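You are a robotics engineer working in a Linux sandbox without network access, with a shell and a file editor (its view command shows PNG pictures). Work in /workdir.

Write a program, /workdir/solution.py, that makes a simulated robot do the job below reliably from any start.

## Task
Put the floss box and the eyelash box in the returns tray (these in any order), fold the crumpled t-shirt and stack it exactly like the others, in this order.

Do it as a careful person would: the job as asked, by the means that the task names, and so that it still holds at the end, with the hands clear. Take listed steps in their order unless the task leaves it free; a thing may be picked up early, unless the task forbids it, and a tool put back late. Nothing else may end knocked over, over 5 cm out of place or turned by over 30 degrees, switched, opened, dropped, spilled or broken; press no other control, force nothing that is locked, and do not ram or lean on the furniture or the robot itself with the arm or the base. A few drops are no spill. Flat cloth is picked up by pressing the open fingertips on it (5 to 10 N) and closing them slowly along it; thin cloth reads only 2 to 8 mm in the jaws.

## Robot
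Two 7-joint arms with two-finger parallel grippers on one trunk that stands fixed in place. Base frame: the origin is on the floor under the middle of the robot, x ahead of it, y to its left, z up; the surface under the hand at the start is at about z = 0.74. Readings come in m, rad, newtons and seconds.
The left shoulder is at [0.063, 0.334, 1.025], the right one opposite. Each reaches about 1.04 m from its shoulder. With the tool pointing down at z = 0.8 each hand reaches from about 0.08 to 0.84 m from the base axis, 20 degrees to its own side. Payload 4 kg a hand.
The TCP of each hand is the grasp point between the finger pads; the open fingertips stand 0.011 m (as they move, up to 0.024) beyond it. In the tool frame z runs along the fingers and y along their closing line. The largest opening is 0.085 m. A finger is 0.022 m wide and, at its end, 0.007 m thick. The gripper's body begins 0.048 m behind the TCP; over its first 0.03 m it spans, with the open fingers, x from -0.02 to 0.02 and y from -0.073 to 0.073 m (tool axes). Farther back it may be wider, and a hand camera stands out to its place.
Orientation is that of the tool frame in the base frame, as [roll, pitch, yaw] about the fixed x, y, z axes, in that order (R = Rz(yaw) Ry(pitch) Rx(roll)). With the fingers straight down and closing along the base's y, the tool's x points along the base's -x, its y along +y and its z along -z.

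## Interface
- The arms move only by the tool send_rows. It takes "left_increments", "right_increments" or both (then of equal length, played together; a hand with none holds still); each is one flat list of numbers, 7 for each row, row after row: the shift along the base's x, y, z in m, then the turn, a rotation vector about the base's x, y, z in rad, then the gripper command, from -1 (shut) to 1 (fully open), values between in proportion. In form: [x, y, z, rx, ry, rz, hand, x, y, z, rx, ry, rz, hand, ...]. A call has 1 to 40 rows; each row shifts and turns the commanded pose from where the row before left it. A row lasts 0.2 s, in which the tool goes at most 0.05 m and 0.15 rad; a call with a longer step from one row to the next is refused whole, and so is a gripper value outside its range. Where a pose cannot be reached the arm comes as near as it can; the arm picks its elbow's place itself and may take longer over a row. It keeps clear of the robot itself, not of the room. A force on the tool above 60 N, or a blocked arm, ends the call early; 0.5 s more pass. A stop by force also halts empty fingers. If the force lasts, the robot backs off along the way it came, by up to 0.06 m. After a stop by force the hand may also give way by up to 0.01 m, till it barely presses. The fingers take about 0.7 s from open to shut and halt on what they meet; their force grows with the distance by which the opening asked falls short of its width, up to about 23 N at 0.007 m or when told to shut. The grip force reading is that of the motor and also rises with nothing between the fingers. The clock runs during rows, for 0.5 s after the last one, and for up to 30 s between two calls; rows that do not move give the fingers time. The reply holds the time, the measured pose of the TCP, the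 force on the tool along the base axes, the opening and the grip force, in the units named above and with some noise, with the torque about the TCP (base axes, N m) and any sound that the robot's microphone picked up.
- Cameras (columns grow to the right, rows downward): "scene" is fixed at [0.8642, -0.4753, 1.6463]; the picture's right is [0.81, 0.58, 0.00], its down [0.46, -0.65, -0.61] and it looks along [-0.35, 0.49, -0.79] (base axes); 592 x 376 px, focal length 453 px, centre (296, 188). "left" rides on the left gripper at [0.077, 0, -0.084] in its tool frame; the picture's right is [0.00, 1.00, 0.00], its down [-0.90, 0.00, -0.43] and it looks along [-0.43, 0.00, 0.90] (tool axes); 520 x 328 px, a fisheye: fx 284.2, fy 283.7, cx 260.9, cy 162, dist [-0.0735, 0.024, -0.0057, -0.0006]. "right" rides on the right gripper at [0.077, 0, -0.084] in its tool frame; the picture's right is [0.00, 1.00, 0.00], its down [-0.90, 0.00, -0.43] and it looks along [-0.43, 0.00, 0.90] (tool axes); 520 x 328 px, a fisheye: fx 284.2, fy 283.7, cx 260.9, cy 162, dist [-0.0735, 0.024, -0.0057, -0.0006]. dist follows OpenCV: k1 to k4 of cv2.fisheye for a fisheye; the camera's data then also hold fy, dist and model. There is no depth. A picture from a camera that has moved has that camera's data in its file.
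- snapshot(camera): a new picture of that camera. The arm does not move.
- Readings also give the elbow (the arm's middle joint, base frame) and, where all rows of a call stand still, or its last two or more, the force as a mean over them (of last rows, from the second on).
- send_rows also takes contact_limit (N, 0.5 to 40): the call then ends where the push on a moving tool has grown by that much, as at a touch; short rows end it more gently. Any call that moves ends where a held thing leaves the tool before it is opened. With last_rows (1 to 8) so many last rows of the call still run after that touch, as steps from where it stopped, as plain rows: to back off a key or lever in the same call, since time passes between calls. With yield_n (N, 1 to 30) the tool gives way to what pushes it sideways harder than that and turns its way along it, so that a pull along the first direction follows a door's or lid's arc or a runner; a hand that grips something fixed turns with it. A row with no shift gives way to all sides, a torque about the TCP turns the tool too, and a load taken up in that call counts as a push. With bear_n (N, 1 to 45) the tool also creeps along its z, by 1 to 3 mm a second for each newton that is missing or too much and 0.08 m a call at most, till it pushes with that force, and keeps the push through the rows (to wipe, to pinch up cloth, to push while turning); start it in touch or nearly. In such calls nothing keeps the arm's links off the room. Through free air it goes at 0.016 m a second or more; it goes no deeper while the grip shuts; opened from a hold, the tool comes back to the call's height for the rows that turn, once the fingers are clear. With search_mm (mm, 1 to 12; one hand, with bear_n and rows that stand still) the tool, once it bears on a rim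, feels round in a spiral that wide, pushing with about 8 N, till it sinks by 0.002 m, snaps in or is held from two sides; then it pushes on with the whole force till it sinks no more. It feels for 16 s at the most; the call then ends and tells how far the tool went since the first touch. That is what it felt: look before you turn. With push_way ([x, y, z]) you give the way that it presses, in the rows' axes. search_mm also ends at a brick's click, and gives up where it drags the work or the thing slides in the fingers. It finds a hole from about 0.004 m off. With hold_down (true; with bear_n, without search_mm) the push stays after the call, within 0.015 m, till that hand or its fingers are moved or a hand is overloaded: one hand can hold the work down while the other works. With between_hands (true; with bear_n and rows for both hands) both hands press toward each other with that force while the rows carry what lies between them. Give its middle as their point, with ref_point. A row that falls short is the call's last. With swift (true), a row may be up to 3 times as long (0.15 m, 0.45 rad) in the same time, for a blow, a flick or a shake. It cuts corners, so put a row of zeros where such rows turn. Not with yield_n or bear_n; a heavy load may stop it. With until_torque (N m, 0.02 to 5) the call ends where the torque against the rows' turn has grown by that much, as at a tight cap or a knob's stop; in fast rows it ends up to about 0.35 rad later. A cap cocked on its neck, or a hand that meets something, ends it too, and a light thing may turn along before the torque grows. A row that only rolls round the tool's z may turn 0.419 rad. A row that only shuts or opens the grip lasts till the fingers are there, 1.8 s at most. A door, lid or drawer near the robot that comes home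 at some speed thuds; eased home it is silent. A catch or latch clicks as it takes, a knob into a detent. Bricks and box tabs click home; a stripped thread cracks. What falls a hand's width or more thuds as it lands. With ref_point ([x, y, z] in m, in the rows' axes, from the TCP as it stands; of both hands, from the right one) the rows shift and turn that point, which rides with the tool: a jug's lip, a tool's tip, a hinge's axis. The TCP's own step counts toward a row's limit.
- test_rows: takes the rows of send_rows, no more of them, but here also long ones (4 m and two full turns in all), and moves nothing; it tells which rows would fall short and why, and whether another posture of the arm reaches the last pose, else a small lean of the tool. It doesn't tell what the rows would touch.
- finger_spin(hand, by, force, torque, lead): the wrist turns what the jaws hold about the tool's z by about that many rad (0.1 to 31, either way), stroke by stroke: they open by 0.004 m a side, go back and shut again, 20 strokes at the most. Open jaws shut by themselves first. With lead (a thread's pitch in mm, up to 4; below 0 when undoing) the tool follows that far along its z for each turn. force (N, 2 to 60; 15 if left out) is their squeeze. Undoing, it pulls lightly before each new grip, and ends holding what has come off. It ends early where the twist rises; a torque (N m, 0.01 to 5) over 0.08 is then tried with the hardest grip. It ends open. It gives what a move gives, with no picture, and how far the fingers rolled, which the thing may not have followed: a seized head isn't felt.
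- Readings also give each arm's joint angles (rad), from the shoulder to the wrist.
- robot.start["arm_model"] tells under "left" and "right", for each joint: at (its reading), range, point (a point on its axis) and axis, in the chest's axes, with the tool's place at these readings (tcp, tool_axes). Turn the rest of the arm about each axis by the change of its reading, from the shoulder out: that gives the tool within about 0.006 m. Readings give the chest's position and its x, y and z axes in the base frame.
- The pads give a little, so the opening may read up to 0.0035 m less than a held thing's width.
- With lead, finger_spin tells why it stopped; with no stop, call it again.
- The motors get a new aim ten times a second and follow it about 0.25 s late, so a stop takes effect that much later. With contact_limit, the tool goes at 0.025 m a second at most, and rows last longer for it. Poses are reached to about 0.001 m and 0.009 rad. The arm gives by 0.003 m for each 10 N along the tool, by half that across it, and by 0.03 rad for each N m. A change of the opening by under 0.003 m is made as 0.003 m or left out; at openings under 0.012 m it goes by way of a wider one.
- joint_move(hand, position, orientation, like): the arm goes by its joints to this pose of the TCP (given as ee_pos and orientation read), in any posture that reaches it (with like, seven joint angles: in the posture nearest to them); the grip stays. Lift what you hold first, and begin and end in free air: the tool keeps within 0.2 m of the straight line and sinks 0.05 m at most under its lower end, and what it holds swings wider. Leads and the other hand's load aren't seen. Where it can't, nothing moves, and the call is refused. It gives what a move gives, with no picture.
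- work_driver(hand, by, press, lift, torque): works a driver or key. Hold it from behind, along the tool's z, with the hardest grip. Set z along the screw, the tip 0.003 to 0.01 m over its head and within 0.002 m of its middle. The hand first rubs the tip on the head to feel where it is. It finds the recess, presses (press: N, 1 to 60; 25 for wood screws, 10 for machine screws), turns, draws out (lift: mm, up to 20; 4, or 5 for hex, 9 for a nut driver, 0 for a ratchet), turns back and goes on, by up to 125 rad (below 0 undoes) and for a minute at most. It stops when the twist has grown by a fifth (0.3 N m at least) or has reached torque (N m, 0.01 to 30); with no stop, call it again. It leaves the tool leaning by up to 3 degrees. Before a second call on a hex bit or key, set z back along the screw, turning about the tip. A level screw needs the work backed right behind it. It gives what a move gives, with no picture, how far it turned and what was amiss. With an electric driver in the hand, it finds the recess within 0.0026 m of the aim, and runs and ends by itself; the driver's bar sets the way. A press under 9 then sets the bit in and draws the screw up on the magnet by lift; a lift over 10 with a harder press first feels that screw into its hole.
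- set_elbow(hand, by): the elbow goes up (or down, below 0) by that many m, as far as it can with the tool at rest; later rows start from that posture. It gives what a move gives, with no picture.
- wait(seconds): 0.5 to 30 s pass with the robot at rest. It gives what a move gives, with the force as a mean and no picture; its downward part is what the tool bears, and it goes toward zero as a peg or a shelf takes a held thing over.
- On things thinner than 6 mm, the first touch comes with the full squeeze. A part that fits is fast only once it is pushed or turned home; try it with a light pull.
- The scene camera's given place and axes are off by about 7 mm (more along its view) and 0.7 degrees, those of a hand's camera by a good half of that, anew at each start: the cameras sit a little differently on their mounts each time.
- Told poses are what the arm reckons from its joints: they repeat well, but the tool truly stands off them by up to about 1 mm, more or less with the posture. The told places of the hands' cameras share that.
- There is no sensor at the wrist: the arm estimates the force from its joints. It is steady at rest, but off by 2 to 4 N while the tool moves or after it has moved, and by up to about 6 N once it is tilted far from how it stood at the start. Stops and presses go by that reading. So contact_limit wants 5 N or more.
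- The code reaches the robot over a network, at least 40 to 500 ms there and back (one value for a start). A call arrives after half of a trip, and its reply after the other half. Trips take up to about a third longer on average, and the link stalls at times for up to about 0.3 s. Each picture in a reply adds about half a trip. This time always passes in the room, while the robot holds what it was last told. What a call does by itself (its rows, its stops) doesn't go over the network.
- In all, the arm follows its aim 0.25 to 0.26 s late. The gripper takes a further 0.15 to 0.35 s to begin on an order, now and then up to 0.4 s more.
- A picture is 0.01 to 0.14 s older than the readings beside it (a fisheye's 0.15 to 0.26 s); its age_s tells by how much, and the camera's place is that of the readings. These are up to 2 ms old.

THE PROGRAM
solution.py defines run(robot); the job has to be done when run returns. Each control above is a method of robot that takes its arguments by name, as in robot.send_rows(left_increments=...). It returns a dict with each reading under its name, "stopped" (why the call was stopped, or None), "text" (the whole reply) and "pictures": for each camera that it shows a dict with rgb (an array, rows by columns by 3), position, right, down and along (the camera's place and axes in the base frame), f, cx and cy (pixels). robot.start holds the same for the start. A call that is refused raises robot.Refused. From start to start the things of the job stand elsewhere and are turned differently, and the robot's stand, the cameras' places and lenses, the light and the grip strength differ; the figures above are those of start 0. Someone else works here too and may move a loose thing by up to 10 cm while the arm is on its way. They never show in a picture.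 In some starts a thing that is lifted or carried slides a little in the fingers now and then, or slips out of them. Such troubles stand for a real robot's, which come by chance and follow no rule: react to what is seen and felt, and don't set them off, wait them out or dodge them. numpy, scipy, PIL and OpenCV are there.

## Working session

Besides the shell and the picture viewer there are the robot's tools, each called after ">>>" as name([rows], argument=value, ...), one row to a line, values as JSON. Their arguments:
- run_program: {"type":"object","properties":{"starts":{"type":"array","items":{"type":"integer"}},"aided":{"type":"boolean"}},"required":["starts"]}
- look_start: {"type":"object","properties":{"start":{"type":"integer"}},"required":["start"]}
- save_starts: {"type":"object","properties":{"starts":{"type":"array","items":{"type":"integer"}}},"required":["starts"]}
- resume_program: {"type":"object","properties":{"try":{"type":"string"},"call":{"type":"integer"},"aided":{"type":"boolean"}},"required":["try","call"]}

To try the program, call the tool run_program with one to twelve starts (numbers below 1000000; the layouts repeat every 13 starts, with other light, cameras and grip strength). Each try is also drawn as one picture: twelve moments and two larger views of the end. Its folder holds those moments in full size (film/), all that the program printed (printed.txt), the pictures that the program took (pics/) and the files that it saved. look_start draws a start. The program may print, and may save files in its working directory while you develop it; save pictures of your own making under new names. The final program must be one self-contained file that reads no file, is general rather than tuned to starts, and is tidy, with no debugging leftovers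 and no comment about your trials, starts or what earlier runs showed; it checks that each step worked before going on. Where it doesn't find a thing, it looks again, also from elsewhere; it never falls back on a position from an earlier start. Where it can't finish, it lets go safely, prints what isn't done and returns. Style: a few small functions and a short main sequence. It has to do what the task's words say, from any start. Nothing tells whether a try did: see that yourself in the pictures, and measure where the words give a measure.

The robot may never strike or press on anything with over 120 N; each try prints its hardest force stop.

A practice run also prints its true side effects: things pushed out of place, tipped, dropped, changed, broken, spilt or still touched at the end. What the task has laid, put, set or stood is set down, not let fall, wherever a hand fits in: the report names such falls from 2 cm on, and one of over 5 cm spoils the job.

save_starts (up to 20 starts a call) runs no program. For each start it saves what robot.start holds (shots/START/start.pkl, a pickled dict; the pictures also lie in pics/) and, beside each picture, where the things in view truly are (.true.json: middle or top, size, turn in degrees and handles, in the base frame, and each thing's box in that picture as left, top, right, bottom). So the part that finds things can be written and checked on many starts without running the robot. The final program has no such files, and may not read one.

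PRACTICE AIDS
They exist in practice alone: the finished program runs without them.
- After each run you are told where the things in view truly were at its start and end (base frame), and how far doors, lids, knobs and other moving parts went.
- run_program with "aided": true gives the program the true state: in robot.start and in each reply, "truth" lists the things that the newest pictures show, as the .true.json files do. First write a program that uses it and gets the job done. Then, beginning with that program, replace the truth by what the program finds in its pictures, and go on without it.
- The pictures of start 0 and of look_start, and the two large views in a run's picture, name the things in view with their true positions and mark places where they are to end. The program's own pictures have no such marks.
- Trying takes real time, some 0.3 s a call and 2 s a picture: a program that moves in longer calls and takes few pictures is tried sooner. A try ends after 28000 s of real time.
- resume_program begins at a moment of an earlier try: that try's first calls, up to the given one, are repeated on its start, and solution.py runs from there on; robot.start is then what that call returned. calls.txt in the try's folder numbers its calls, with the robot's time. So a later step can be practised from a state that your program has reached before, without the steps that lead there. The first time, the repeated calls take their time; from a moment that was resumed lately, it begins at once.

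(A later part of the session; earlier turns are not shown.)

View /workdir/tmp/z.png

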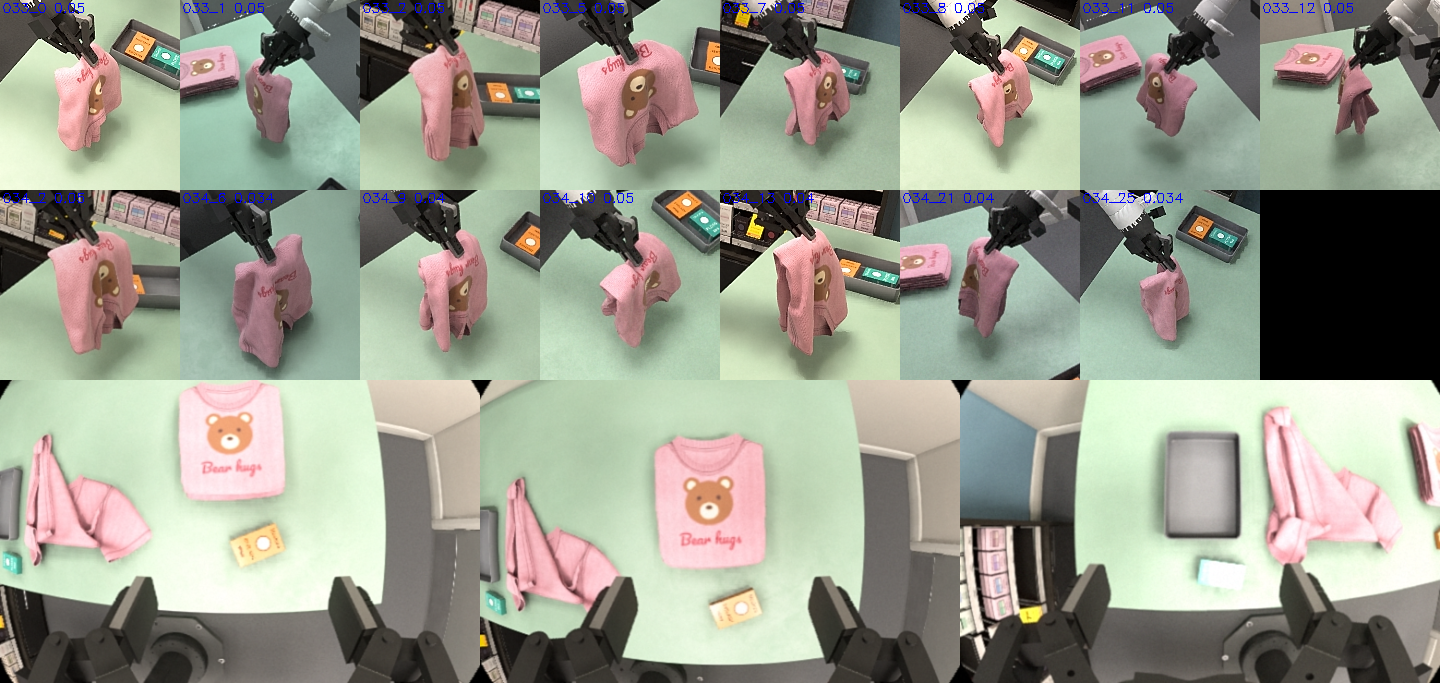

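```bash
cd /workdir; wc -l dev/prog.py; sed -n 1,420p dev/prog.py
```

```text
827 dev/prog.py
"""Put two boxes in the returns tray, then fold the crumpled t-shirt and stack it on the pile.

The shirt is spread face down, its sides are folded in and its hem is folded up to the
shoulders; it is then turned over onto the pile. Lengths are in m and angles in degrees.
"""
from collections import namedtuple
from contextlib import suppress
from functools import partial
from itertools import combinations

import cv2
import numpy as np
from scipy.spatial.transform import Rotation

SIDE = {"left": 1, "right": -1}
OTHER = {"left": "right", "right": "left"}
TABLE = 0.74
OPEN = 0.085
UP = np.array([0.0, 0.0, 1.0])
REACH = 0.712  # from shoulder to wrist
CAMERA, SIGHT = np.array([0.077, 0, -0.084]), np.array([-0.423, 0, 0.906])  # in the tool's axes

RES = 0.002
ORIGIN = np.array([0.40, -0.70])
GRID = ORIGIN + RES * np.stack(np.mgrid[:360, :700], -1)

# Half the outline of the spread shirt: along it from the hem, and across from its middle.
HALF_SHIRT = np.array([(0, 0.16), (-0.26, 0.16), (-0.235, 0.205), (-0.335, 0.255), (-0.40, 0.135), (-0.445, 0.055)])
HALF_WIDTH, LENGTH = HALF_SHIRT[0, 1], -HALF_SHIRT[-1, 0]

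P = dict(hem_in=0.012, narrow=0.002, lift=0.18, taut=0.004, back=0.003, bulge=0.009, taper=0, short=-0.014, t2=0.035, lean2=40, o2=0.06, back3=0.016, o3=0.05, over=0.04, roll=(70, 55, 35), pat=0.012, land=0.008)
COLLAR = ([0, 0.025, 0.04, 0.046, 0.135], [-0.015, -0.013, -0.003, 0, -0.05])

Pose = namedtuple("Pose", "position turn opening")
Block = namedtuple("Block", "name colour size")


class Trouble(Exception):
    """A step did not work."""


def note(*words):
    pass


# ---------------------------------------------------------------- geometry

def heading(yaw):
    return np.array([np.cos(np.radians(yaw)), np.sin(np.radians(yaw))])


def bearing(vector):
    return np.degrees(np.arctan2(vector[1], vector[0]))


def wrap(angle, period=360.0):
    return (angle + period / 2) % period - period / 2


def distance(a, b):
    return np.linalg.norm(np.subtract(a, b), axis=-1)


def share(value, low, high):
    return np.clip((value - low) / (high - low), 0, 1)


class Frame:
    """A place on the table with a heading; s runs along the heading and t to its left."""

    def __init__(self, origin, yaw, size=None):
        self.origin, self.yaw, self.size = np.array(origin[:2], float), yaw, size
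        self.axes = np.array([heading(yaw), heading(yaw + 90)])

    def at(self, s, t, *z):
        return np.append(self.origin + np.array([s, t]) @ self.axes, z)

    def local(self, points):
        return (np.asarray(points)[..., :2] - self.origin) @ self.axes.T

    def gap(self, points):
        """How far points lie outside the frame's rectangle."""
        return (abs(self.local(points)) - np.array(self.size[:2]) / 2).max(-1)


def rectangle(points):
    """The smallest rectangle round the points, heading along its long side, away from the robot."""
    centre, size, angle = cv2.minAreaRect((points * 1000).astype(np.float32))
    yaw = angle if size[0] >= size[1] else angle + 90
    return Frame(np.array(centre) / 1000, wrap(yaw, 180), np.sort(size)[::-1] / 1000 + RES)


def area(outline):
    return cv2.contourArea(outline.astype(np.float32))


def turned(turn, axis, angle):
    return Rotation.from_rotvec(np.radians(angle) * np.asarray(axis)) * turn


def between(first, second, part):
    return Rotation.from_rotvec(part * (second * first.inv()).as_rotvec()) * first


def tool(yaw, lean=0.0, toward=None):
    """Fingers down with the camera toward yaw, then leant so that they point toward a heading."""
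    upright = Rotation.from_euler("xz", [180, yaw], degrees=True)
    return turned(upright, [*heading((yaw if toward is None else toward) - 90), 0], lean)


def tips_at(point, turn, opening=0.0):
    """The pose that has the fingertips round a point, with their lowest corner at its height."""
    axes = turn.as_matrix()
    beyond = np.sqrt(0.057 ** 2 - (opening / 2 - 0.0055) ** 2) - 0.0325
    rise = 0.011 * abs(axes[2, 0]) + (opening / 2 + 0.007) * abs(axes[2, 1])
    return Pose(np.asarray(point) - beyond * axes[:, 2] + rise * UP, turn, opening)


def shifted(pose, by):
    return pose._replace(position=pose.position + by)


def shoulder(hand):
    return np.array([0.063, SIDE[hand] * 0.334, 1.025])


def wrist_from_shoulder(hand, pose):
    return pose.position - 0.31 * pose.turn.as_matrix()[:, 2] - shoulder(hand)


def in_reach(hand, pose):
    return np.linalg.norm(wrist_from_shoulder(hand, pose)) < REACH


def within_reach(hand, pose):
    """The pose drawn level toward the shoulder as far as the arm needs."""
    *out, up = wrist_from_shoulder(hand, pose)
    excess = max(0, np.hypot(*out) - np.sqrt(REACH ** 2 - up ** 2))
    return shifted(pose, [*-excess * heading(bearing(out)), 0])


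def looking(hand, spot):
    """The pose from which a hand's camera looks down on a spot as steeply as the arm allows."""
    outward = bearing(spot - shoulder(hand)[:2])
    for turn in (tool(0, 25), tool(outward, 35), tool(outward, 45), tool(outward, 55)):
        pose = Pose(np.array([*spot, TABLE]) - turn.apply(CAMERA + 0.47 * SIGHT), turn, OPEN)
        if in_reach(hand, pose):
            break
    return within_reach(hand, pose)


def resting(hand, clear_of=0.0):
    """The pose in which a hand waits on its own side, clear of a y where the other works."""
    return looking(hand, [0.654, SIDE[hand] * np.clip(0.33 + SIDE[hand] * clear_of, 0.33, 0.65)])


# ---------------------------------------------------------------- arms

class Arms:
    """Moves the hands through poses; a step is a dict from hand to Pose."""

    def __init__(self, robot):
        self.robot, self.state = robot, dict(robot.start)
        self.opening = {hand: OPEN for hand in SIDE}

    def pose(self, hand):
        turn = Rotation.from_euler("xyz", self.state[hand + "_orientation"])
        return Pose(np.array(self.state[hand + "_ee_pos"]), turn, self.opening[hand])

    def width(self, hand):
        return self.state[hand + "_grip_width"]

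    def rows(self, steps, speed):
        now = {hand: self.pose(hand) for step in steps for hand in step}
        rows = {hand: [] for hand in now}
        for step in steps:
            goal = {**now, **step}
            shifts = {hand: goal[hand].position - now[hand].position for hand in now}
            turns = {hand: (goal[hand].turn * now[hand].turn.inv()).as_rotvec() for hand in now}
            count = 1 + int(max(max(np.linalg.norm(shifts[hand]) / (0.2 * speed), np.linalg.norm(turns[hand]) / 0.145) for hand in now))
            for hand in now:
                for opening in np.linspace(now[hand].opening, goal[hand].opening, count + 1)[1:]:
                    rows[hand].append([*shifts[hand] / count, *turns[hand] / count, np.clip(2 * opening / OPEN - 1, -1, 1)])
            now = goal
        return {hand + "_increments": np.array(rows[hand]) for hand in now}, now

    def send(self, rows, **options):
        reply = self.robot.send_rows(**{key: np.ravel(part).tolist() for key, part in rows.items()}, **options)
        self.state.update(reply)
        return reply["stopped"]

    def go(self, *steps, speed=0.24, **options):
        """Goes through the steps; returns whether a contact limit ended the move."""
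        for _ in range(2):
            rows, goal = self.rows(steps, speed)
            self.opening.update({hand: pose.opening for hand, pose in goal.items()})
            for first in range(0, max(map(len, rows.values())), 40):
                stopped = self.send({key: part[first:first + 40] for key, part in rows.items()}, **options)
                if stopped and "contact_limit" in options:
                    return True
                if stopped:
                    raise Trouble(f"a move was stopped: {stopped}")
            if all(distance(self.pose(hand).position, pose.position) < 0.012 for hand, pose in goal.items()):
                return False
            note("short", {hand: (pose.position.round(3), self.pose(hand).position.round(3), self.state[hand + "_joint angles"]) for hand, pose in goal.items()})
            steps = (goal, goal)
        raise Trouble("a hand did not reach its place")

    def grip(self, hands, opening):
        self.opening.update({hand: opening for hand in hands})
        self.send({hand + "_increments": [0] * 6 + [2 * opening / OPEN - 1] for hand in hands})

    def shift(self, hands, by, **options):
        return self.go({hand: shifted(self.pose(hand), by) for hand in hands}, **options)

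    def rise(self, hands, by):
        self.go({hand: within_reach(hand, shifted(self.pose(hand), by * UP)) for hand in hands})

    def unfold(self):
        """Brings both arms into the posture that reaches over the table."""
        for hand in SIDE:
            pose = resting(hand)
            self.state.update(self.robot.joint_move(
                hand=hand, position=pose.position.tolist(), orientation=pose.turn.as_euler("xyz").tolist(),
                like=[0, 0.6, 0, 1.3, 0, 1.2, 0]))


# ---------------------------------------------------------------- seeing

class View:
    """A picture that can be laid flat on any level plane."""

    def __init__(self, picture, mount=np.zeros(3)):
        self.picture = picture
        self.axes = np.array([picture[key] for key in ("right", "down", "along")], float)
        self.position = np.array(picture["position"]) + mount @ self.axes
        self.colours = cv2.GaussianBlur(picture["rgb"].astype(np.float32), (0, 0), 0.6)
        if picture.get("model") == "fisheye":
            v, u = np.indices(self.colours.shape[:2])
            u, v = abs(u - picture["cx"]), v - picture["cy"]
            fingers = (u > 82) & (v > np.maximum(36, 0.9 * u - 105))
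            self.colours[fingers | (np.hypot(u, v) > 270)] = np.nan
        seen = self.flat(TABLE)[GRID[..., 0] > 0.52]
        seen = seen[np.isfinite(seen[:, 0])]
        green = seen @ [-1, 2, -1]
        table = np.median(seen[green >= np.percentile(green, 70)], 0)
        self.dazzled = table.min() > 245
        self.colours = np.dstack([self.colours / table, share(self.colours[..., 1], 250, 240)]).astype(np.float32)

    def flat(self, z):
        """Over GRID at height z: red, green and blue as shares of the table's, and 1 where not burnt out."""
        rays = (np.dstack([GRID, np.full(GRID.shape[:2], z)]) - self.position) @ self.axes.T
        off = np.hypot(rays[..., 0], rays[..., 1]) + 1e-9
        angle = np.minimum(np.arctan2(off, rays[..., 2]), 1.4)
        lens = self.picture
        fisheye = lens.get("model") == "fisheye"
        radius = angle * np.polyval([*lens["dist"][::-1], 1], angle ** 2) if fisheye else np.tan(angle)
        pixels = rays[..., :2] * (lens["f"] * radius / off)[..., None] + [lens["cx"], lens["cy"]]
        return cv2.remap(self.colours, pixels.astype(np.float32), None, cv2.INTER_LINEAR, borderValue=(np.nan,) * 4)


def mount_error(pictures):
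    """How far a hand's camera sits off its told place, from where it sees the open fingertips."""
    light = np.max([cv2.GaussianBlur(p["rgb"].max(2).astype(np.float32), (0, 0), 0.8) for p in pictures], 0)
    marks = []
    for window in (light[185:262, 135:205], light[185:262, 315:385][:, ::-1]):
        dark = window < np.percentile(window, [3, 70]) @ [0.7, 0.3]
        marks += [np.argmax(dark.sum(1) > 2), 70 - np.argmax(dark.sum(0)[::-1] > 2)]
    left_top, left_in, right_top, right_in = marks
    error = np.array([right_in - left_in + 1, 50 - left_top - right_top, 64 - left_in - right_in]) * [0.00027, 0.0003, 0.0005]
    return error if abs(error).max() < 0.011 and abs(left_top - right_top) < 6 else np.zeros(3)


class Eyes:
    """Takes views with the hands' cameras."""

    def __init__(self, arms):
        self.arms = arms
        taken = {hand: [arms.robot.start["pictures"][hand]] for hand in SIDE}
        for x, y in ((0.654, 0.33), (0.77, 0.33), (0.72, 0.14)):
            self.aim({hand: (x, side * y) for hand, side in SIDE.items()})
            for hand in SIDE:
                taken[hand].append(self.picture(hand))
        self.mount = {hand: mount_error(taken[hand]) for hand in SIDE}
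        views = {hand: [View(picture, self.mount[hand]) for picture in taken[hand]] for hand in SIDE}
        self.good = [hand for hand in SIDE if not all(view.dazzled for view in views[hand][1:])] or list(SIDE)
        self.first = [view for hand in self.good for view in views[hand]]

    def aim(self, spots):
        step = {hand: looking(hand, spot) for hand, spot in spots.items()}
        for hand in set(SIDE) - set(step):
            step[hand] = resting(hand, step[OTHER[hand]].position[1])
        self.arms.go(step, step)

    def picture(self, hand):
        return self.arms.robot.snapshot(camera=hand)["pictures"][hand]

    def view(self, hand):
        return View(self.picture(hand), self.mount[hand])

    def from_above(self, spot):
        """One view from over a spot, or from as near to it as a working camera gets."""
        hand = max(self.good, key=lambda hand: SIDE[hand] * spot[1])
        self.aim({hand: (np.clip(spot[0], 0.56, 0.8), spot[1])})
        return self.view(hand)

    def from_both_sides(self, x, y):
        if len(self.good) < 2:
            return [self.from_above((x, y + side * 0.1)) for side in SIDE.values()]
        self.aim({hand: (x, y + side * 0.14) for hand, side in SIDE.items()})
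        return [self.view(hand) for hand in SIDE]


def pinkness(c):
    return c[..., 3] * ((c[..., 0] + c[..., 2]) / 2 - c[..., 1]) / np.sqrt(c[..., :3].mean(-1) + 0.05)


def cloth(c):
    """About 1 on the shirts and 0 on the table."""
    pink = pinkness(c)
    return pink / np.percentile(np.append(pink[pink > 0.17], 0.3), 60)


def teal(c):
    return share((c[..., 1] - c[..., 0]) / (c[..., 1] + 0.1), 0.05, 0.2)


def orange(c):
    return share((np.minimum(c[..., 0] - 0.1, c[..., 1]) - c[..., 2]) / (c[..., 1] + 0.1), 0.05, 0.22)


def grey(c):
    return share(pinkness(c), 0.03, 0.08) * share(pinkness(c), 0.22, 0.17) * share(c[..., 1], 1.05, 0.95)


def glare(c):
    """A glossy lid that the light has turned white."""
    tint = np.hypot(c[..., 0] - c[..., 1], c[..., 2] - c[..., 1]) / (c[..., 1] + 0.1)
    return share(tint, 0.05, 0.11) * share(c[..., 1], 0.95, 1.05) * share(pinkness(c), 0.25, 0.2)


FLOSS = Block("floss box", teal, (0.08, 0.045, 0.024))
EYELASH = Block("eyelash box", orange, (0.085, 0.05, 0.02))
TRAY = Block("returns tray", grey, (0.19, 0.13, 0.04))


def fit_block(view, block, near=None):
    """How well the block's outline fits at its best place in a view (up to 1), and that place."""
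    def evidence(z):
        c = view.flat(z)
        return block.colour(c) if near is None or block is TRAY else np.maximum(block.colour(c), glare(c))

    seen = np.nan_to_num(np.minimum(evidence(TABLE + 0.004), evidence(TABLE + block.size[2])), nan=0.5)
    if near is not None:
        seen[distance(GRID, near) > 0.12 + block.size[0] / 2] = 0
    half = int(0.7 * block.size[0] / RES) + 5
    cells = RES * np.stack(np.mgrid[-half:half + 1, -half:half + 1], -1)

    def fit_at(yaw):
        gap = Frame((0, 0), yaw, block.size).gap(cells)
        inside = share(gap, RES / 2, -RES / 2) * (gap > -0.016)
        outside = share(gap, -RES / 2, RES / 2) * (gap < 0.008)
        fit = cv2.filter2D(seen.astype(np.float32), -1, inside / inside.sum() - outside / outside.sum())
        return fit.max(), yaw, np.unravel_index(fit.argmax(), fit.shape)

    rough = max(map(fit_at, range(0, 180, 10)))[1]
    fit, yaw, cell = max(map(fit_at, range(rough - 6, rough + 7)))
    note("fit", block.name, round(fit, 2), GRID[cell].round(3), wrap(yaw, 180))
    return fit, Frame(GRID[cell], wrap(yaw, 180), block.size)


def find_block(eyes, block, near=None):
    """Looks for a block round the place where it was last, and then all over the table."""
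    spots = [] if near is None else [(near + by, near) for by in ((-0.06, 0), (-0.1, 0.12), (-0.1, -0.12), (0.08, 0))]
    spots += [((x, y), None) for x in (0.56, 0.78) for y in (0.35, 0.1, -0.1, -0.35)]
    for spot, close in spots:
        fit, place = fit_block(eyes.from_above(spot), block, close)
        if fit > 0.55:
            return place
    raise Trouble(f"the {block.name} is not to be seen")


def first_sight(eyes, block):
    fit, place = max((fit_block(view, block) for view in eyes.first), key=lambda found: found[0])
    return place if fit > 0.55 else find_block(eyes, block)


def merged(views, score, z):
    """A score over GRID, taken mostly from the view that looks most steeply down on each place."""
    total, weights = 0, 1e-9
    for view in views:
        value = score(view.flat(z))
        weight = np.isfinite(value) / (0.1 + distance(GRID, view.position[:2])) ** 4
        total, weights = total + weight * np.nan_to_num(value), weights + weight
    return total / weights


def outlines(mask):
    """The outlines of a mask's larger patches, as points on the table, the largest first."""
    kernel = np.ones((3, 3), np.uint8)
    mask = cv2.morphologyEx(cv2.morphologyEx(mask.astype(np.uint8), cv2.MORPH_CLOSE, kernel), cv2.MORPH_OPEN, kernel)
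    found = [ORIGIN + RES * c[:, 0, ::-1] for c in cv2.findContours(mask, cv2.RETR_EXTERNAL, cv2.CHAIN_APPROX_NONE)[0]]
    return sorted((outline for outline in found if area(outline) > 0.015), key=area, reverse=True)


def table_edge(views):
    """The x of the table's near edge."""
    light = merged(views, lambda c: c[..., 1], TABLE)[:90, abs(GRID[0, :, 1]) < 0.25]
    return GRID[np.argmax(np.median(light, 1) > 0.7), 0, 0]


def find_pile(eyes, near=None):
    """The top of the pile, heading toward its collar; its size is length, width and height."""
    if near is None:
        found = outlines(merged(eyes.first, cloth, TABLE + 0.05) > 0.55)
        near = rectangle(max(found, key=lambda o: area(o) / np.prod(rectangle(o).size))).origin if found else (0.8, -0.3)
    for by in ((0, 0), (-0.04, 0.05), (0, -0.08)):
        spot = np.add(near, by)
        beside, above = eyes.from_above(spot * (1, 0.5) - (0.04, 0)), eyes.from_above(spot)
        middle = distance(GRID, near) < 0.09
```

```bash
cd /workdir; sed -n 420,900p dev/prog.py
```

```text
        middle = distance(GRID, near) < 0.09
        heights = np.arange(TABLE + 0.01, TABLE + 0.14, 0.003)
        top = min(heights, key=lambda z: np.nanmean(abs(cloth(above.flat(z)) - cloth(beside.flat(z)))[middle]))
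        for outline in outlines(cloth(above.flat(top - 0.004)) > 0.55):
            pile = rectangle(outline)
            if distance(pile.origin, near) < 0.13 and area(outline) > 0.85 * np.prod(pile.size):
                along = pile.local(outline)[:, 0]
                ends = [np.median(end * along[end * along > 0.35 * pile.size[0]]) for end in (1, -1)]
                note("pile", pile.origin.round(3), round(pile.yaw, 1), pile.size.round(3), round(top, 3), np.round(ends, 3))
                return Frame(pile.origin, pile.yaw + 180 * (ends[0] > ends[1]), (*pile.size, top + 0.003 - TABLE))
    raise Trouble("the pile is not to be seen")


class Table:
    """What stands on the table, and the lane between tray and pile in which the shirt is folded."""

    def __init__(self, eyes):
        self.eyes = eyes
        self.edge = table_edge([view for view in eyes.first if view.axes[2, 2] < -0.97])
        self.tray = find_block(eyes, TRAY, first_sight(eyes, TRAY).origin)
        self.pile = find_pile(eyes)
        self.middle = self.lane(HALF_SHIRT * (-1, 1))
        note("table", self.edge, self.edge + 0.004, self.middle)

    def lane(self, half):
        """The y at which a shape, given by its left half from the table's edge on, has the most room."""
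        half = np.vstack([np.linspace(a, b, 10) for a, b in zip(half, half[1:])])
        shape = np.vstack([half, half * (1, -1)])
        return max(np.arange(-0.15, 0.15, 0.005), key=lambda y: min(self.room(shape + (self.edge, y)), 0.045) - 0.2 * abs(y))

    def room(self, points):
        return min(self.tray.gap(points).min(), self.pile.gap(points).min())

    def height(self, spot):
        """The height of what stands under a hand at that spot."""
        return TABLE + max(thing.size[2] * (thing.gap(spot) < 0.055) for thing in (self.tray, self.pile))

    def shirt(self, z=TABLE + 0.006):
        """The outline of the loose shirt."""
        for x, by in ((0.69, 0), (0.62, 0.05), (0.76, -0.05)):
            self.views = self.eyes.from_both_sides(x, self.middle + by)
            found = outlines((merged(self.views, cloth, z) > 0.55) & (self.pile.gap(GRID) > 0.008))
            if found:
                note("outline", self.views, found[0])
                return found[0]
        raise Trouble("the shirt is not to be seen")


# ---------------------------------------------------------------- the boxes

def box_grasp(place, box, lean):
    return tips_at([*place.origin, TABLE + 0.003], tool(wrap(place.yaw + 50, 180) - 50, lean), box.size[1])


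def pick_box(arms, eyes, box, place):
    """Grips a box with the left hand, or with the right where only that reaches; returns the hand or None."""
    hand, lean = ("left", 20) if in_reach("left", shifted(box_grasp(place, box, 20), 0.08 * UP)) else ("right", 0)
    for _ in range(3):
        grasp = box_grasp(place, box, lean)._replace(opening=OPEN)
        hover = {hand: shifted(grasp, 0.08 * UP), OTHER[hand]: resting(OTHER[hand])}
        if not in_reach(hand, hover[hand]):
            return None
        arms.go({hand: within_reach(hand, shifted(grasp, 0.18 * UP)), OTHER[hand]: resting(OTHER[hand])}, hover, hover)
        if hand not in eyes.good:
            break
        fit, now = fit_block(eyes.view(hand), box, place.origin)
        if fit < 0.4:
            return None
        still = distance(now.origin, place.origin) < 0.015 and abs(wrap(now.yaw - place.yaw, 180)) < 10
        place = now
        if still:
            break
    else:
        return None
    grasp = box_grasp(place, box, lean)._replace(opening=box.size[1] + 0.026)
    arms.go({hand: shifted(grasp, 0.03 * UP)})
    if not arms.go({hand: grasp}, contact_limit=10):
        arms.grip([hand], box.size[1] - 0.0035)
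        note("box", arms.width(hand), arms.state[hand + "_finger_force"])
        if arms.width(hand) < box.size[1] + 0.004:
            return hand
    arms.grip([hand], OPEN)
    arms.rise([hand], 0.1)


def set_box(arms, hand, box, place, floor):
    """Carries the held box low over the table and sets it down on a floor."""
    lean = np.degrees(np.arccos(-arms.pose(hand).turn.as_matrix()[2, 2].clip(-1, 1)))
    down = tips_at([*place.origin, floor + 0.003], tool(place.yaw, lean), box.size[1])._replace(opening=arms.opening[hand])
    arms.go({hand: shifted(arms.pose(hand), 0.053 * UP)}, {hand: shifted(down, (TABLE + 0.053 - floor) * UP)})
    arms.go({hand: down}, contact_limit=10)
    if arms.pose(hand).position[2] > down.position[2] + 0.015:
        raise Trouble(f"something is in the way under the {box.name}")
    note("box", arms.width(hand), arms.state[hand + "_finger_force"])
    arms.grip([hand], box.size[1] + 0.01)
    arms.rise([hand], 0.06)
    arms.rise([hand], 0.1)


def hand_over_place(table):
    """A free place near the edge that both hands reach."""
    shirt = max(outlines((merged(table.eyes.first, cloth, TABLE) > 0.55) & (table.pile.gap(GRID) > 0.05)), key=area)
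    spots = [np.array([table.edge + x, y]) for x in (0.065, 0.09) for y in np.arange(-0.3, -0.1, 0.01)]
    room = lambda spot: min(distance(shirt, spot).min(), table.room(spot), 0.075) + 0.05 * spot[1]
    return Frame(max((spot for spot in spots if cv2.pointPolygonTest(shirt.astype(np.float32), tuple(spot), False) < 0), key=room), -55)


def return_box(arms, table, box, along, yaw):
    """Puts a box in the tray, so far along it and so turned."""
    place = first_sight(table.eyes, box)
    for _ in range(8):
        if table.tray.gap(place.origin) < -0.02:
            return
        try:
            hand = pick_box(arms, table.eyes, box, place)
            if hand == "left":
                place = Frame(table.tray.at(along, 0), wrap(table.tray.yaw + yaw + 5, 180) - 5)
                set_box(arms, hand, box, place, TABLE + 0.004)
            elif hand:
                place = hand_over_place(table)
                set_box(arms, hand, box, place, TABLE)
        except Trouble as trouble:
            note("trouble", trouble)
            let_go(arms)
        place = find_block(table.eyes, box, place.origin)
    raise Trouble(f"the {box.name} did not get into the tray")


def let_go(arms):
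    """Lowers whatever the hands hold onto what lies below, opens them and lifts them clear."""
    holding = [hand for hand in SIDE if arms.width(hand) > arms.opening[hand] + 0.0008]
    lower = {hand: shifted(arms.pose(hand), (TABLE + 0.03 - arms.pose(hand).position[2]) * UP) for hand in holding}
    with suppress(Trouble, arms.robot.Refused):
        if holding:
            arms.go(lower, contact_limit=8)
    for hand in SIDE:
        with suppress(Trouble, arms.robot.Refused):
            arms.grip([hand], min(OPEN, arms.width(hand) + 0.025))
            arms.rise([hand], max(0, 0.95 - arms.pose(hand).position[2]))


# ---------------------------------------------------------------- the shirt

def pinch(arms, grasps, opening, z=TABLE - 0.0005):
    """Presses the open fingertips on the cloth and shuts them; grasps go from hand to (spot, turn)."""
    down = {hand: tips_at([*spot, z], turn, opening) for hand, (spot, turn) in grasps.items()}
    arms.go({hand: shifted(pose, 0.06 * UP) for hand, pose in down.items()})
    arms.go(down, down, speed=0.1)
    arms.grip(grasps, 0)
    check_hold(arms, grasps)


def check_hold(arms, hands):
    note("snap")
    note("hold", {hand: (arms.width(hand), arms.state[hand + "_ft_force"], arms.state[hand + "_finger_force"]) for hand in hands})
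    if min(arms.width(hand) for hand in hands) < 0.0008:
        raise Trouble("the cloth is not in the fingers")


def release(arms, hands, opening):
    arms.grip(hands, opening)
    arms.rise(hands, 0.07)


def abreast(table, middle, half_span, out, z, lean):
    """Both hands side by side, so far out from the table's edge and clear of whatever stands under them."""
    spots = {hand: np.array([table.edge + out, middle + side * half_span]) for hand, side in SIDE.items()}
    return {hand: tips_at([*spot, max(z, table.height(spot) + 0.006)], tool(0, lean)) for hand, spot in spots.items()}


def tips_of(outline):
    """The left and right of two tips of a crumpled shirt: outstretched sleeves, or else the two nearest."""
    hull = cv2.convexHull(outline.astype(np.float32))[:, 0].astype(float)
    tips = sorted(max(combinations(hull, 3), key=lambda three: distance(three, np.roll(three, 1, 0)).sum()), key=lambda tip: -tip[1])
    if tips[0][1] - tips[2][1] > 0.41:
        return tips[0], tips[2]
    farthest = np.argmax([tip[0] for tip in tips])
    return np.delete(tips, farthest, 0)


def hang_by_tips(arms, table, outline):
    """Lifts a crumpled shirt by two tips, lets it down past the table's edge and draws it onto the table."""
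    tips = tips_of(outline)
    ahead = np.clip(wrap(bearing(tips[0] - tips[1]) - 98), -40, 40)
    grasps = {}
    for hand, tip in zip(SIDE, tips):
        inward = bearing(outline[distance(outline, tip) < 0.05].mean(0) - tip)
        spot = tip + 0.012 * heading(inward)
        turns = [tool(ahead + np.clip(wrap(inward - ahead), -55, 55)), tool(0, 25), tool(0, 45)]
        grasps[hand] = (spot, next((turn for turn in turns if in_reach(hand, tips_at([*spot, 0.8], turn))), turns[-1]))
    note("tips", tips, ahead, {hand: (g[0].round(3), g[1].as_euler("xyz", True).round()) for hand, g in grasps.items()})
    pinch(arms, grasps, 0.06, TABLE)
    hands = partial(abreast, table, table.lane(np.array([(0, HALF_WIDTH), (0.25, HALF_WIDTH)])))
    half_span = min(distance(*tips) / 2, 0.17)
    arms.go(hands(half_span, 0.15, 0.93, 10), hands(half_span, 0.1, 1.13, 20), speed=0.2)
    arms.go(hands(0.22, 0.1, 1.13, 20), contact_limit=8)
    check_hold(arms, SIDE)
    half_span = distance(*(arms.pose(hand).position for hand in SIDE)) / 2
    way = ((-0.05, 1.13, 20), (-0.05, 0.98, 20), (0.14, 0.84, 25), (0.275, 0.83, 35), (0.3, 0.75, 35))
    arms.go(*(hands(half_span, *point) for point in way), speed=0.2)
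    release(arms, SIDE, 0.035)


def near_end(outline):
    """The frame at the middle of the shirt's near end, heading into the shirt, with its width as size."""
    corners = [outline[np.argmin(outline @ heading(-side * 40))] for side in SIDE.values()]
    rough = Frame(np.mean(corners, 0), bearing(corners[0] - corners[1]) - 90)
    body = rectangle(outline[rough.local(outline)[:, 0] < 0.14])
    end = Frame(body.origin, rough.yaw + wrap(body.yaw - rough.yaw, 90))
    s, t = end.local(outline).T
    sides = [np.median(t[(abs(s) < 0.05) & (side * t > 0)]) for side in SIDE.values()]
    return Frame(end.at(np.median(s[(s < 0) & (abs(t) < 0.06)]), np.mean(sides)), end.yaw, sides[0] - sides[1])


def hem_reach(outline, hem):
    """How far to the left and to the right the near end runs straight."""
    s, t = hem.local(outline).T
    return [np.max(side * t[abs(s) < 0.012], initial=0) for side in SIDE.values()]


def hem_shows(outline):
    hem = near_end(outline)
    note("hem", hem.origin.round(3), round(hem.yaw, 1), round(hem.size, 3), np.round(hem_reach(outline, hem), 3), round(hem.local(outline)[:, 0].max(), 3), round(area(outline), 4))
    return area(outline) > 0.068 and abs(hem.size / 2 - HALF_WIDTH) < 0.02 and min(hem_reach(outline, hem)) > 0.095


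def hang_by_hem(arms, table, outline):
    """Lifts the shirt by its hem and lays it down again collar first, toward the robot."""
    hem = near_end(outline)
    spans = np.array(hem_reach(outline, hem)) - P["hem_in"]
    pinch(arms, {hand: (hem.at(0.013, SIDE[hand] * span), tool(hem.yaw, 25)) for hand, span in zip(SIDE, spans)}, 0.035)
    hands = partial(abreast, table, table.middle + (spans[0] - spans[1]) / 2, spans.mean() - P["narrow"])
    arms.go(hands(0.175, 0.96, 35), hands(0.305, 1.22, 60), hands(0.465, 1.22, 80), speed=0.2)
    check_hold(arms, SIDE)
    way = ((0.47, 1.19, 80), (0.435, 1.14, 72), (0.205, 0.9, 45), (0.065, 0.77, 28), (0.017, 0.747, 25))
    arms.go(*(hands(*point) for point in way), speed=0.2)
    release(arms, SIDE, 0.03)


def spread_shirt(arms, table):
    """Gets the shirt's body to lie flat with its hem at the robot; returns its outline."""
    for _ in range(6):
        outline = table.shirt()
        if not hem_shows(outline):
            hang_by_tips(arms, table, outline)
        elif np.ptp(outline[:, 0]) < LENGTH - 0.035:
            hang_by_hem(arms, table, outline)
        else:
            return outline
    raise Trouble("the shirt does not lie flat")


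def collar_of(outline, hem):
    """The middle of the line through the collar's two points."""
    s, t = hem.local(outline).T
    across = np.arange(-0.076, 0.077, 0.004)
    shape = np.interp(abs(across), *COLLAR)

    def misfit(middle):
        top = np.array([np.max(s[abs(t - middle - by) < 0.003], initial=0) for by in across]) - shape
        line = np.polyfit(across, top, 1)
        return np.std(top - np.polyval(line, across)), line[1], middle

    best = min(map(misfit, np.arange(-0.08, 0.08, 0.002)))
    note("collar", np.round(best, 4), np.round([np.max(s[abs(t - best[2] - by) < 0.003], initial=0) for by in np.arange(-0.1, 0.101, 0.01)], 3))
    return hem.at(*best[1:])


def fold_side(arms, table, hem, collar, side, lines):
    """Pinches both ends of a fold line, lifts it till the side hangs free, and lays the side under the body."""
    shirt = Frame(hem, bearing(collar - hem))
    far = "left" if collar[1] > 0 else "right"
    length = distance(hem, collar)
    holds = {far: (length - 0.04, 1, lines[1], tool(shirt.yaw - SIDE[far] * 10, 48)),
             OTHER[far]: (0.014, -1, lines[0], tool(shirt.yaw + SIDE[far] * 5, 25))}

    def at(inward, z, taut):
        return {hand: tips_at(shirt.at(s + end * taut, side * (t - inward), TABLE + z), turn) for hand, (s, end, t, turn) in holds.items()}

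    arms.go({hand: pose._replace(opening=0.035) for hand, pose in at(0, 0.17, 0).items()})
    pinch(arms, {hand: (shirt.at(s, side * t), turn) for hand, (s, _, t, turn) in holds.items()}, 0.035)
    lift, taut = P["lift"], P["taut"]
    arms.go(at(lift - 0.025, lift, taut), speed=0.15)
    check_hold(arms, SIDE)
    arms.go(at(0.065, 0.07, taut), at(P["back"], 0.008, taut), speed=0.12)
    release(arms, SIDE, 0.025)
    arms.go({far: Pose(shirt.at(0.27, SIDE[far] * 0.2, 0.98), arms.pose(far).turn, 0.025)})


def edge_of(outline, shirt, side, s):
    """How far the cloth reaches to one side at that place along the shirt."""
    local = shirt.local(outline)
    return np.max(side * local[abs(local[:, 0] - s) < 0.004, 1], initial=0)


def fold_sides(arms, table, outline):
    line = table.pile.size[1] / 2 - P["bulge"]
    lines = (line, line - P["taper"])
    hem = near_end(outline)
    fold_side(arms, table, hem.origin, collar_of(outline, hem), -1, lines)
    outline = table.shirt()
    hem = near_end(outline)
    collar = collar_of(outline, hem)
    middle = hem.at(0, hem.size / 2 - HALF_WIDTH)
    shirt = Frame(middle, bearing(collar - middle))
    edges = [edge_of(outline, shirt, -1, s) for s in (0.03, 0.1, 0.17, 0.24, 0.31, 0.38)]
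    note("first side", shirt.origin.round(3), round(shirt.yaw, 1), np.round(edges, 3))
    fold_side(arms, table, middle, collar, 1, lines)
    outline = table.shirt(TABLE + 0.01)
    strip = rectangle(outline)
    note("strip", strip.origin.round(3), round(strip.yaw, 1), strip.size.round(3), [np.round([edge_of(outline, strip, side, d) for d in np.linspace(-0.19, 0.16, 6)], 3) for side in (1, -1)])
    collar_of(outline, Frame(strip.at(-strip.size[0] / 2, 0), strip.yaw))
    return strip


def fold_in_half(arms, table, strip):
    """Pinches the strip and its folded sides at half length, lifts it and lays the lower half under the chest."""
    crease = Frame(strip.at(strip.size[0] / 2 - table.pile.size[0] + P["short"], 0), strip.yaw)
    place = Frame((table.edge + 0.085, crease.origin[1]), 0)

    def holding(frame, s, z, roll):
        return {hand: tips_at(frame.at(s, side * P["t2"], TABLE + z), rolled(tool(frame.yaw - side * 90, P["lean2"]), frame, roll))
                for hand, side in SIDE.items()}

    pinch(arms, {hand: (crease.at(0, side * P["t2"]), tool(crease.yaw - side * 90, P["lean2"])) for hand, side in SIDE.items()}, P["o2"])
    arms.go(holding(crease, 0.02, 0.08, 15), holding(place, 0.22, 0.235, 45), speed=0.15)
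    check_hold(arms, SIDE)
    arms.go(holding(place, 0.16, 0.16, 40), holding(place, 0, 0.015, 25), speed=0.15)
    release(arms, SIDE, 0.03)
    return packet_of(table.shirt(TABLE + 0.02), place.yaw)


def rolled(turn, frame, angle):
    """The tool rolled so that its fingers point further along the frame."""
    return turned(turn, [*-frame.axes[1], 0], angle)


def packet_of(outline, yaw):
    """The frame in the middle of a folded shirt that heads roughly toward yaw."""
    rough = Frame(rectangle(outline).origin, yaw)
    along = np.linspace(-0.08, 0.06, 8)
    left, right = (np.array([edge_of(outline, rough, side, s) for s in along]) for side in SIDE.values())
    slope, offset = np.polyfit(along, (left - right) / 2, 1)
    packet = Frame(rough.at(0, offset), yaw + np.degrees(slope))
    s, t = packet.local(outline).T
    near, far = np.median(s[(s < 0) & (abs(t) < 0.05)]), s.max()
    packet = Frame(packet.at((near + far) / 2, 0), packet.yaw, np.array([far - near, np.ptp(t)]) + RES)
    note("packet", packet.origin.round(3), round(packet.yaw, 1), packet.size.round(3), round(area(outline) / np.prod(packet.size), 3), (left + right).round(3))
    return packet


def stack(arms, table, packet):
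    """Lifts the folded shirt by the middle of its fold and lays it on the pile, collar first."""
    pile = table.pile = find_pile(table.eyes, table.pile.origin)
    hand = "left" if pile.origin[1] > 0 else "right"
    side, top = SIDE[hand], TABLE + pile.size[2]
    s, over, roll = P["back3"] - packet.size[0] / 2, P["over"], P["roll"]

    def holding(frame, s, z, roll):
        return {hand: tips_at(frame.at(s, 0, z), rolled(tool(frame.yaw - side * 90), frame, roll))}

    arms.go({hand: holding(packet, s, 0.88, 25)[hand]._replace(opening=P["o3"]), OTHER[hand]: resting(OTHER[hand], packet.origin[1])})
    pinch(arms, {hand: (packet.at(s, 0), tool(packet.yaw - side * 90))}, P["o3"])
    arms.go(holding(packet, s + 0.03, 0.84, 30), holding(packet, 0.05, 0.98, 50), speed=0.15)
    check_hold(arms, [hand])
    arms.go(holding(packet, 0.07, top + 0.26, 60), holding(pile, 0.11 + over, top + 0.26, roll[0]), speed=0.15)
    arms.go(holding(pile, 0.11 + over, top + 0.21 - over / 2, roll[0]), holding(pile, 0.02 + over / 2, top + 0.12 - over / 2, roll[1]),
            holding(pile, P["back3"] + P["land"] - pile.size[0] / 2, top + 0.012, roll[2]), speed=0.12)
    check_hold(arms, [hand])
    loose = {hand: shifted(arms.pose(hand), 0.008 * UP)._replace(opening=0.03)}
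    arms.go(loose, loose, speed=0.02)
    arms.shift([hand], [*-0.04 * pile.axes[0], 0.07])
    inspect(arms, table)
    if P["pat"]:
        for s in (-0.09, -0.04, 0.01, 0.06):
            down = tips_at(pile.at(s, 0, top + P["pat"]), tool(pile.yaw, 55), 0.06)
            arms.go({hand: shifted(down, 0.06 * UP)}, {hand: down}, {hand: down}, {hand: shifted(down, 0.06 * UP)}, speed=0.15)
        inspect(arms, table)


def inspect(arms, table):
    pile = table.pile
    top = TABLE + pile.size[2]
    view = table.eyes.from_above(pile.origin)
    outline = outlines(cloth(view.flat(top + 0.02)) > 0.55)[0]
    note("outline", [view], outline, top + 0.02)
    note("stacked", pile.local(outline).min(0).round(3), pile.local(outline).max(0).round(3))
    pose = {"right": Pose(np.array([*(pile.origin - 0.17 * heading(5)), top + 0.06]), tool(5, 75), OPEN)}
    arms.go(pose, pose)
    note("side", view.picture["rgb"], table.eyes.picture("right")["rgb"])
    arms.shift(["right"], 0.1 * UP)


def shirt_job(arms, table):
    stack(arms, table, fold_in_half(arms, table, fold_sides(arms, table, spread_shirt(arms, table))))


def run(robot):
    arms = Arms(robot)
    try:
        arms.unfold()
        table = Table(Eyes(arms))
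        return_box(arms, table, EYELASH, -0.04, -90)
        return_box(arms, table, FLOSS, 0.039, 0)
        shirt_job(arms, table)
    except (Trouble, robot.Refused) as trouble:
        print("Not done:", trouble)
        let_go(arms)
```

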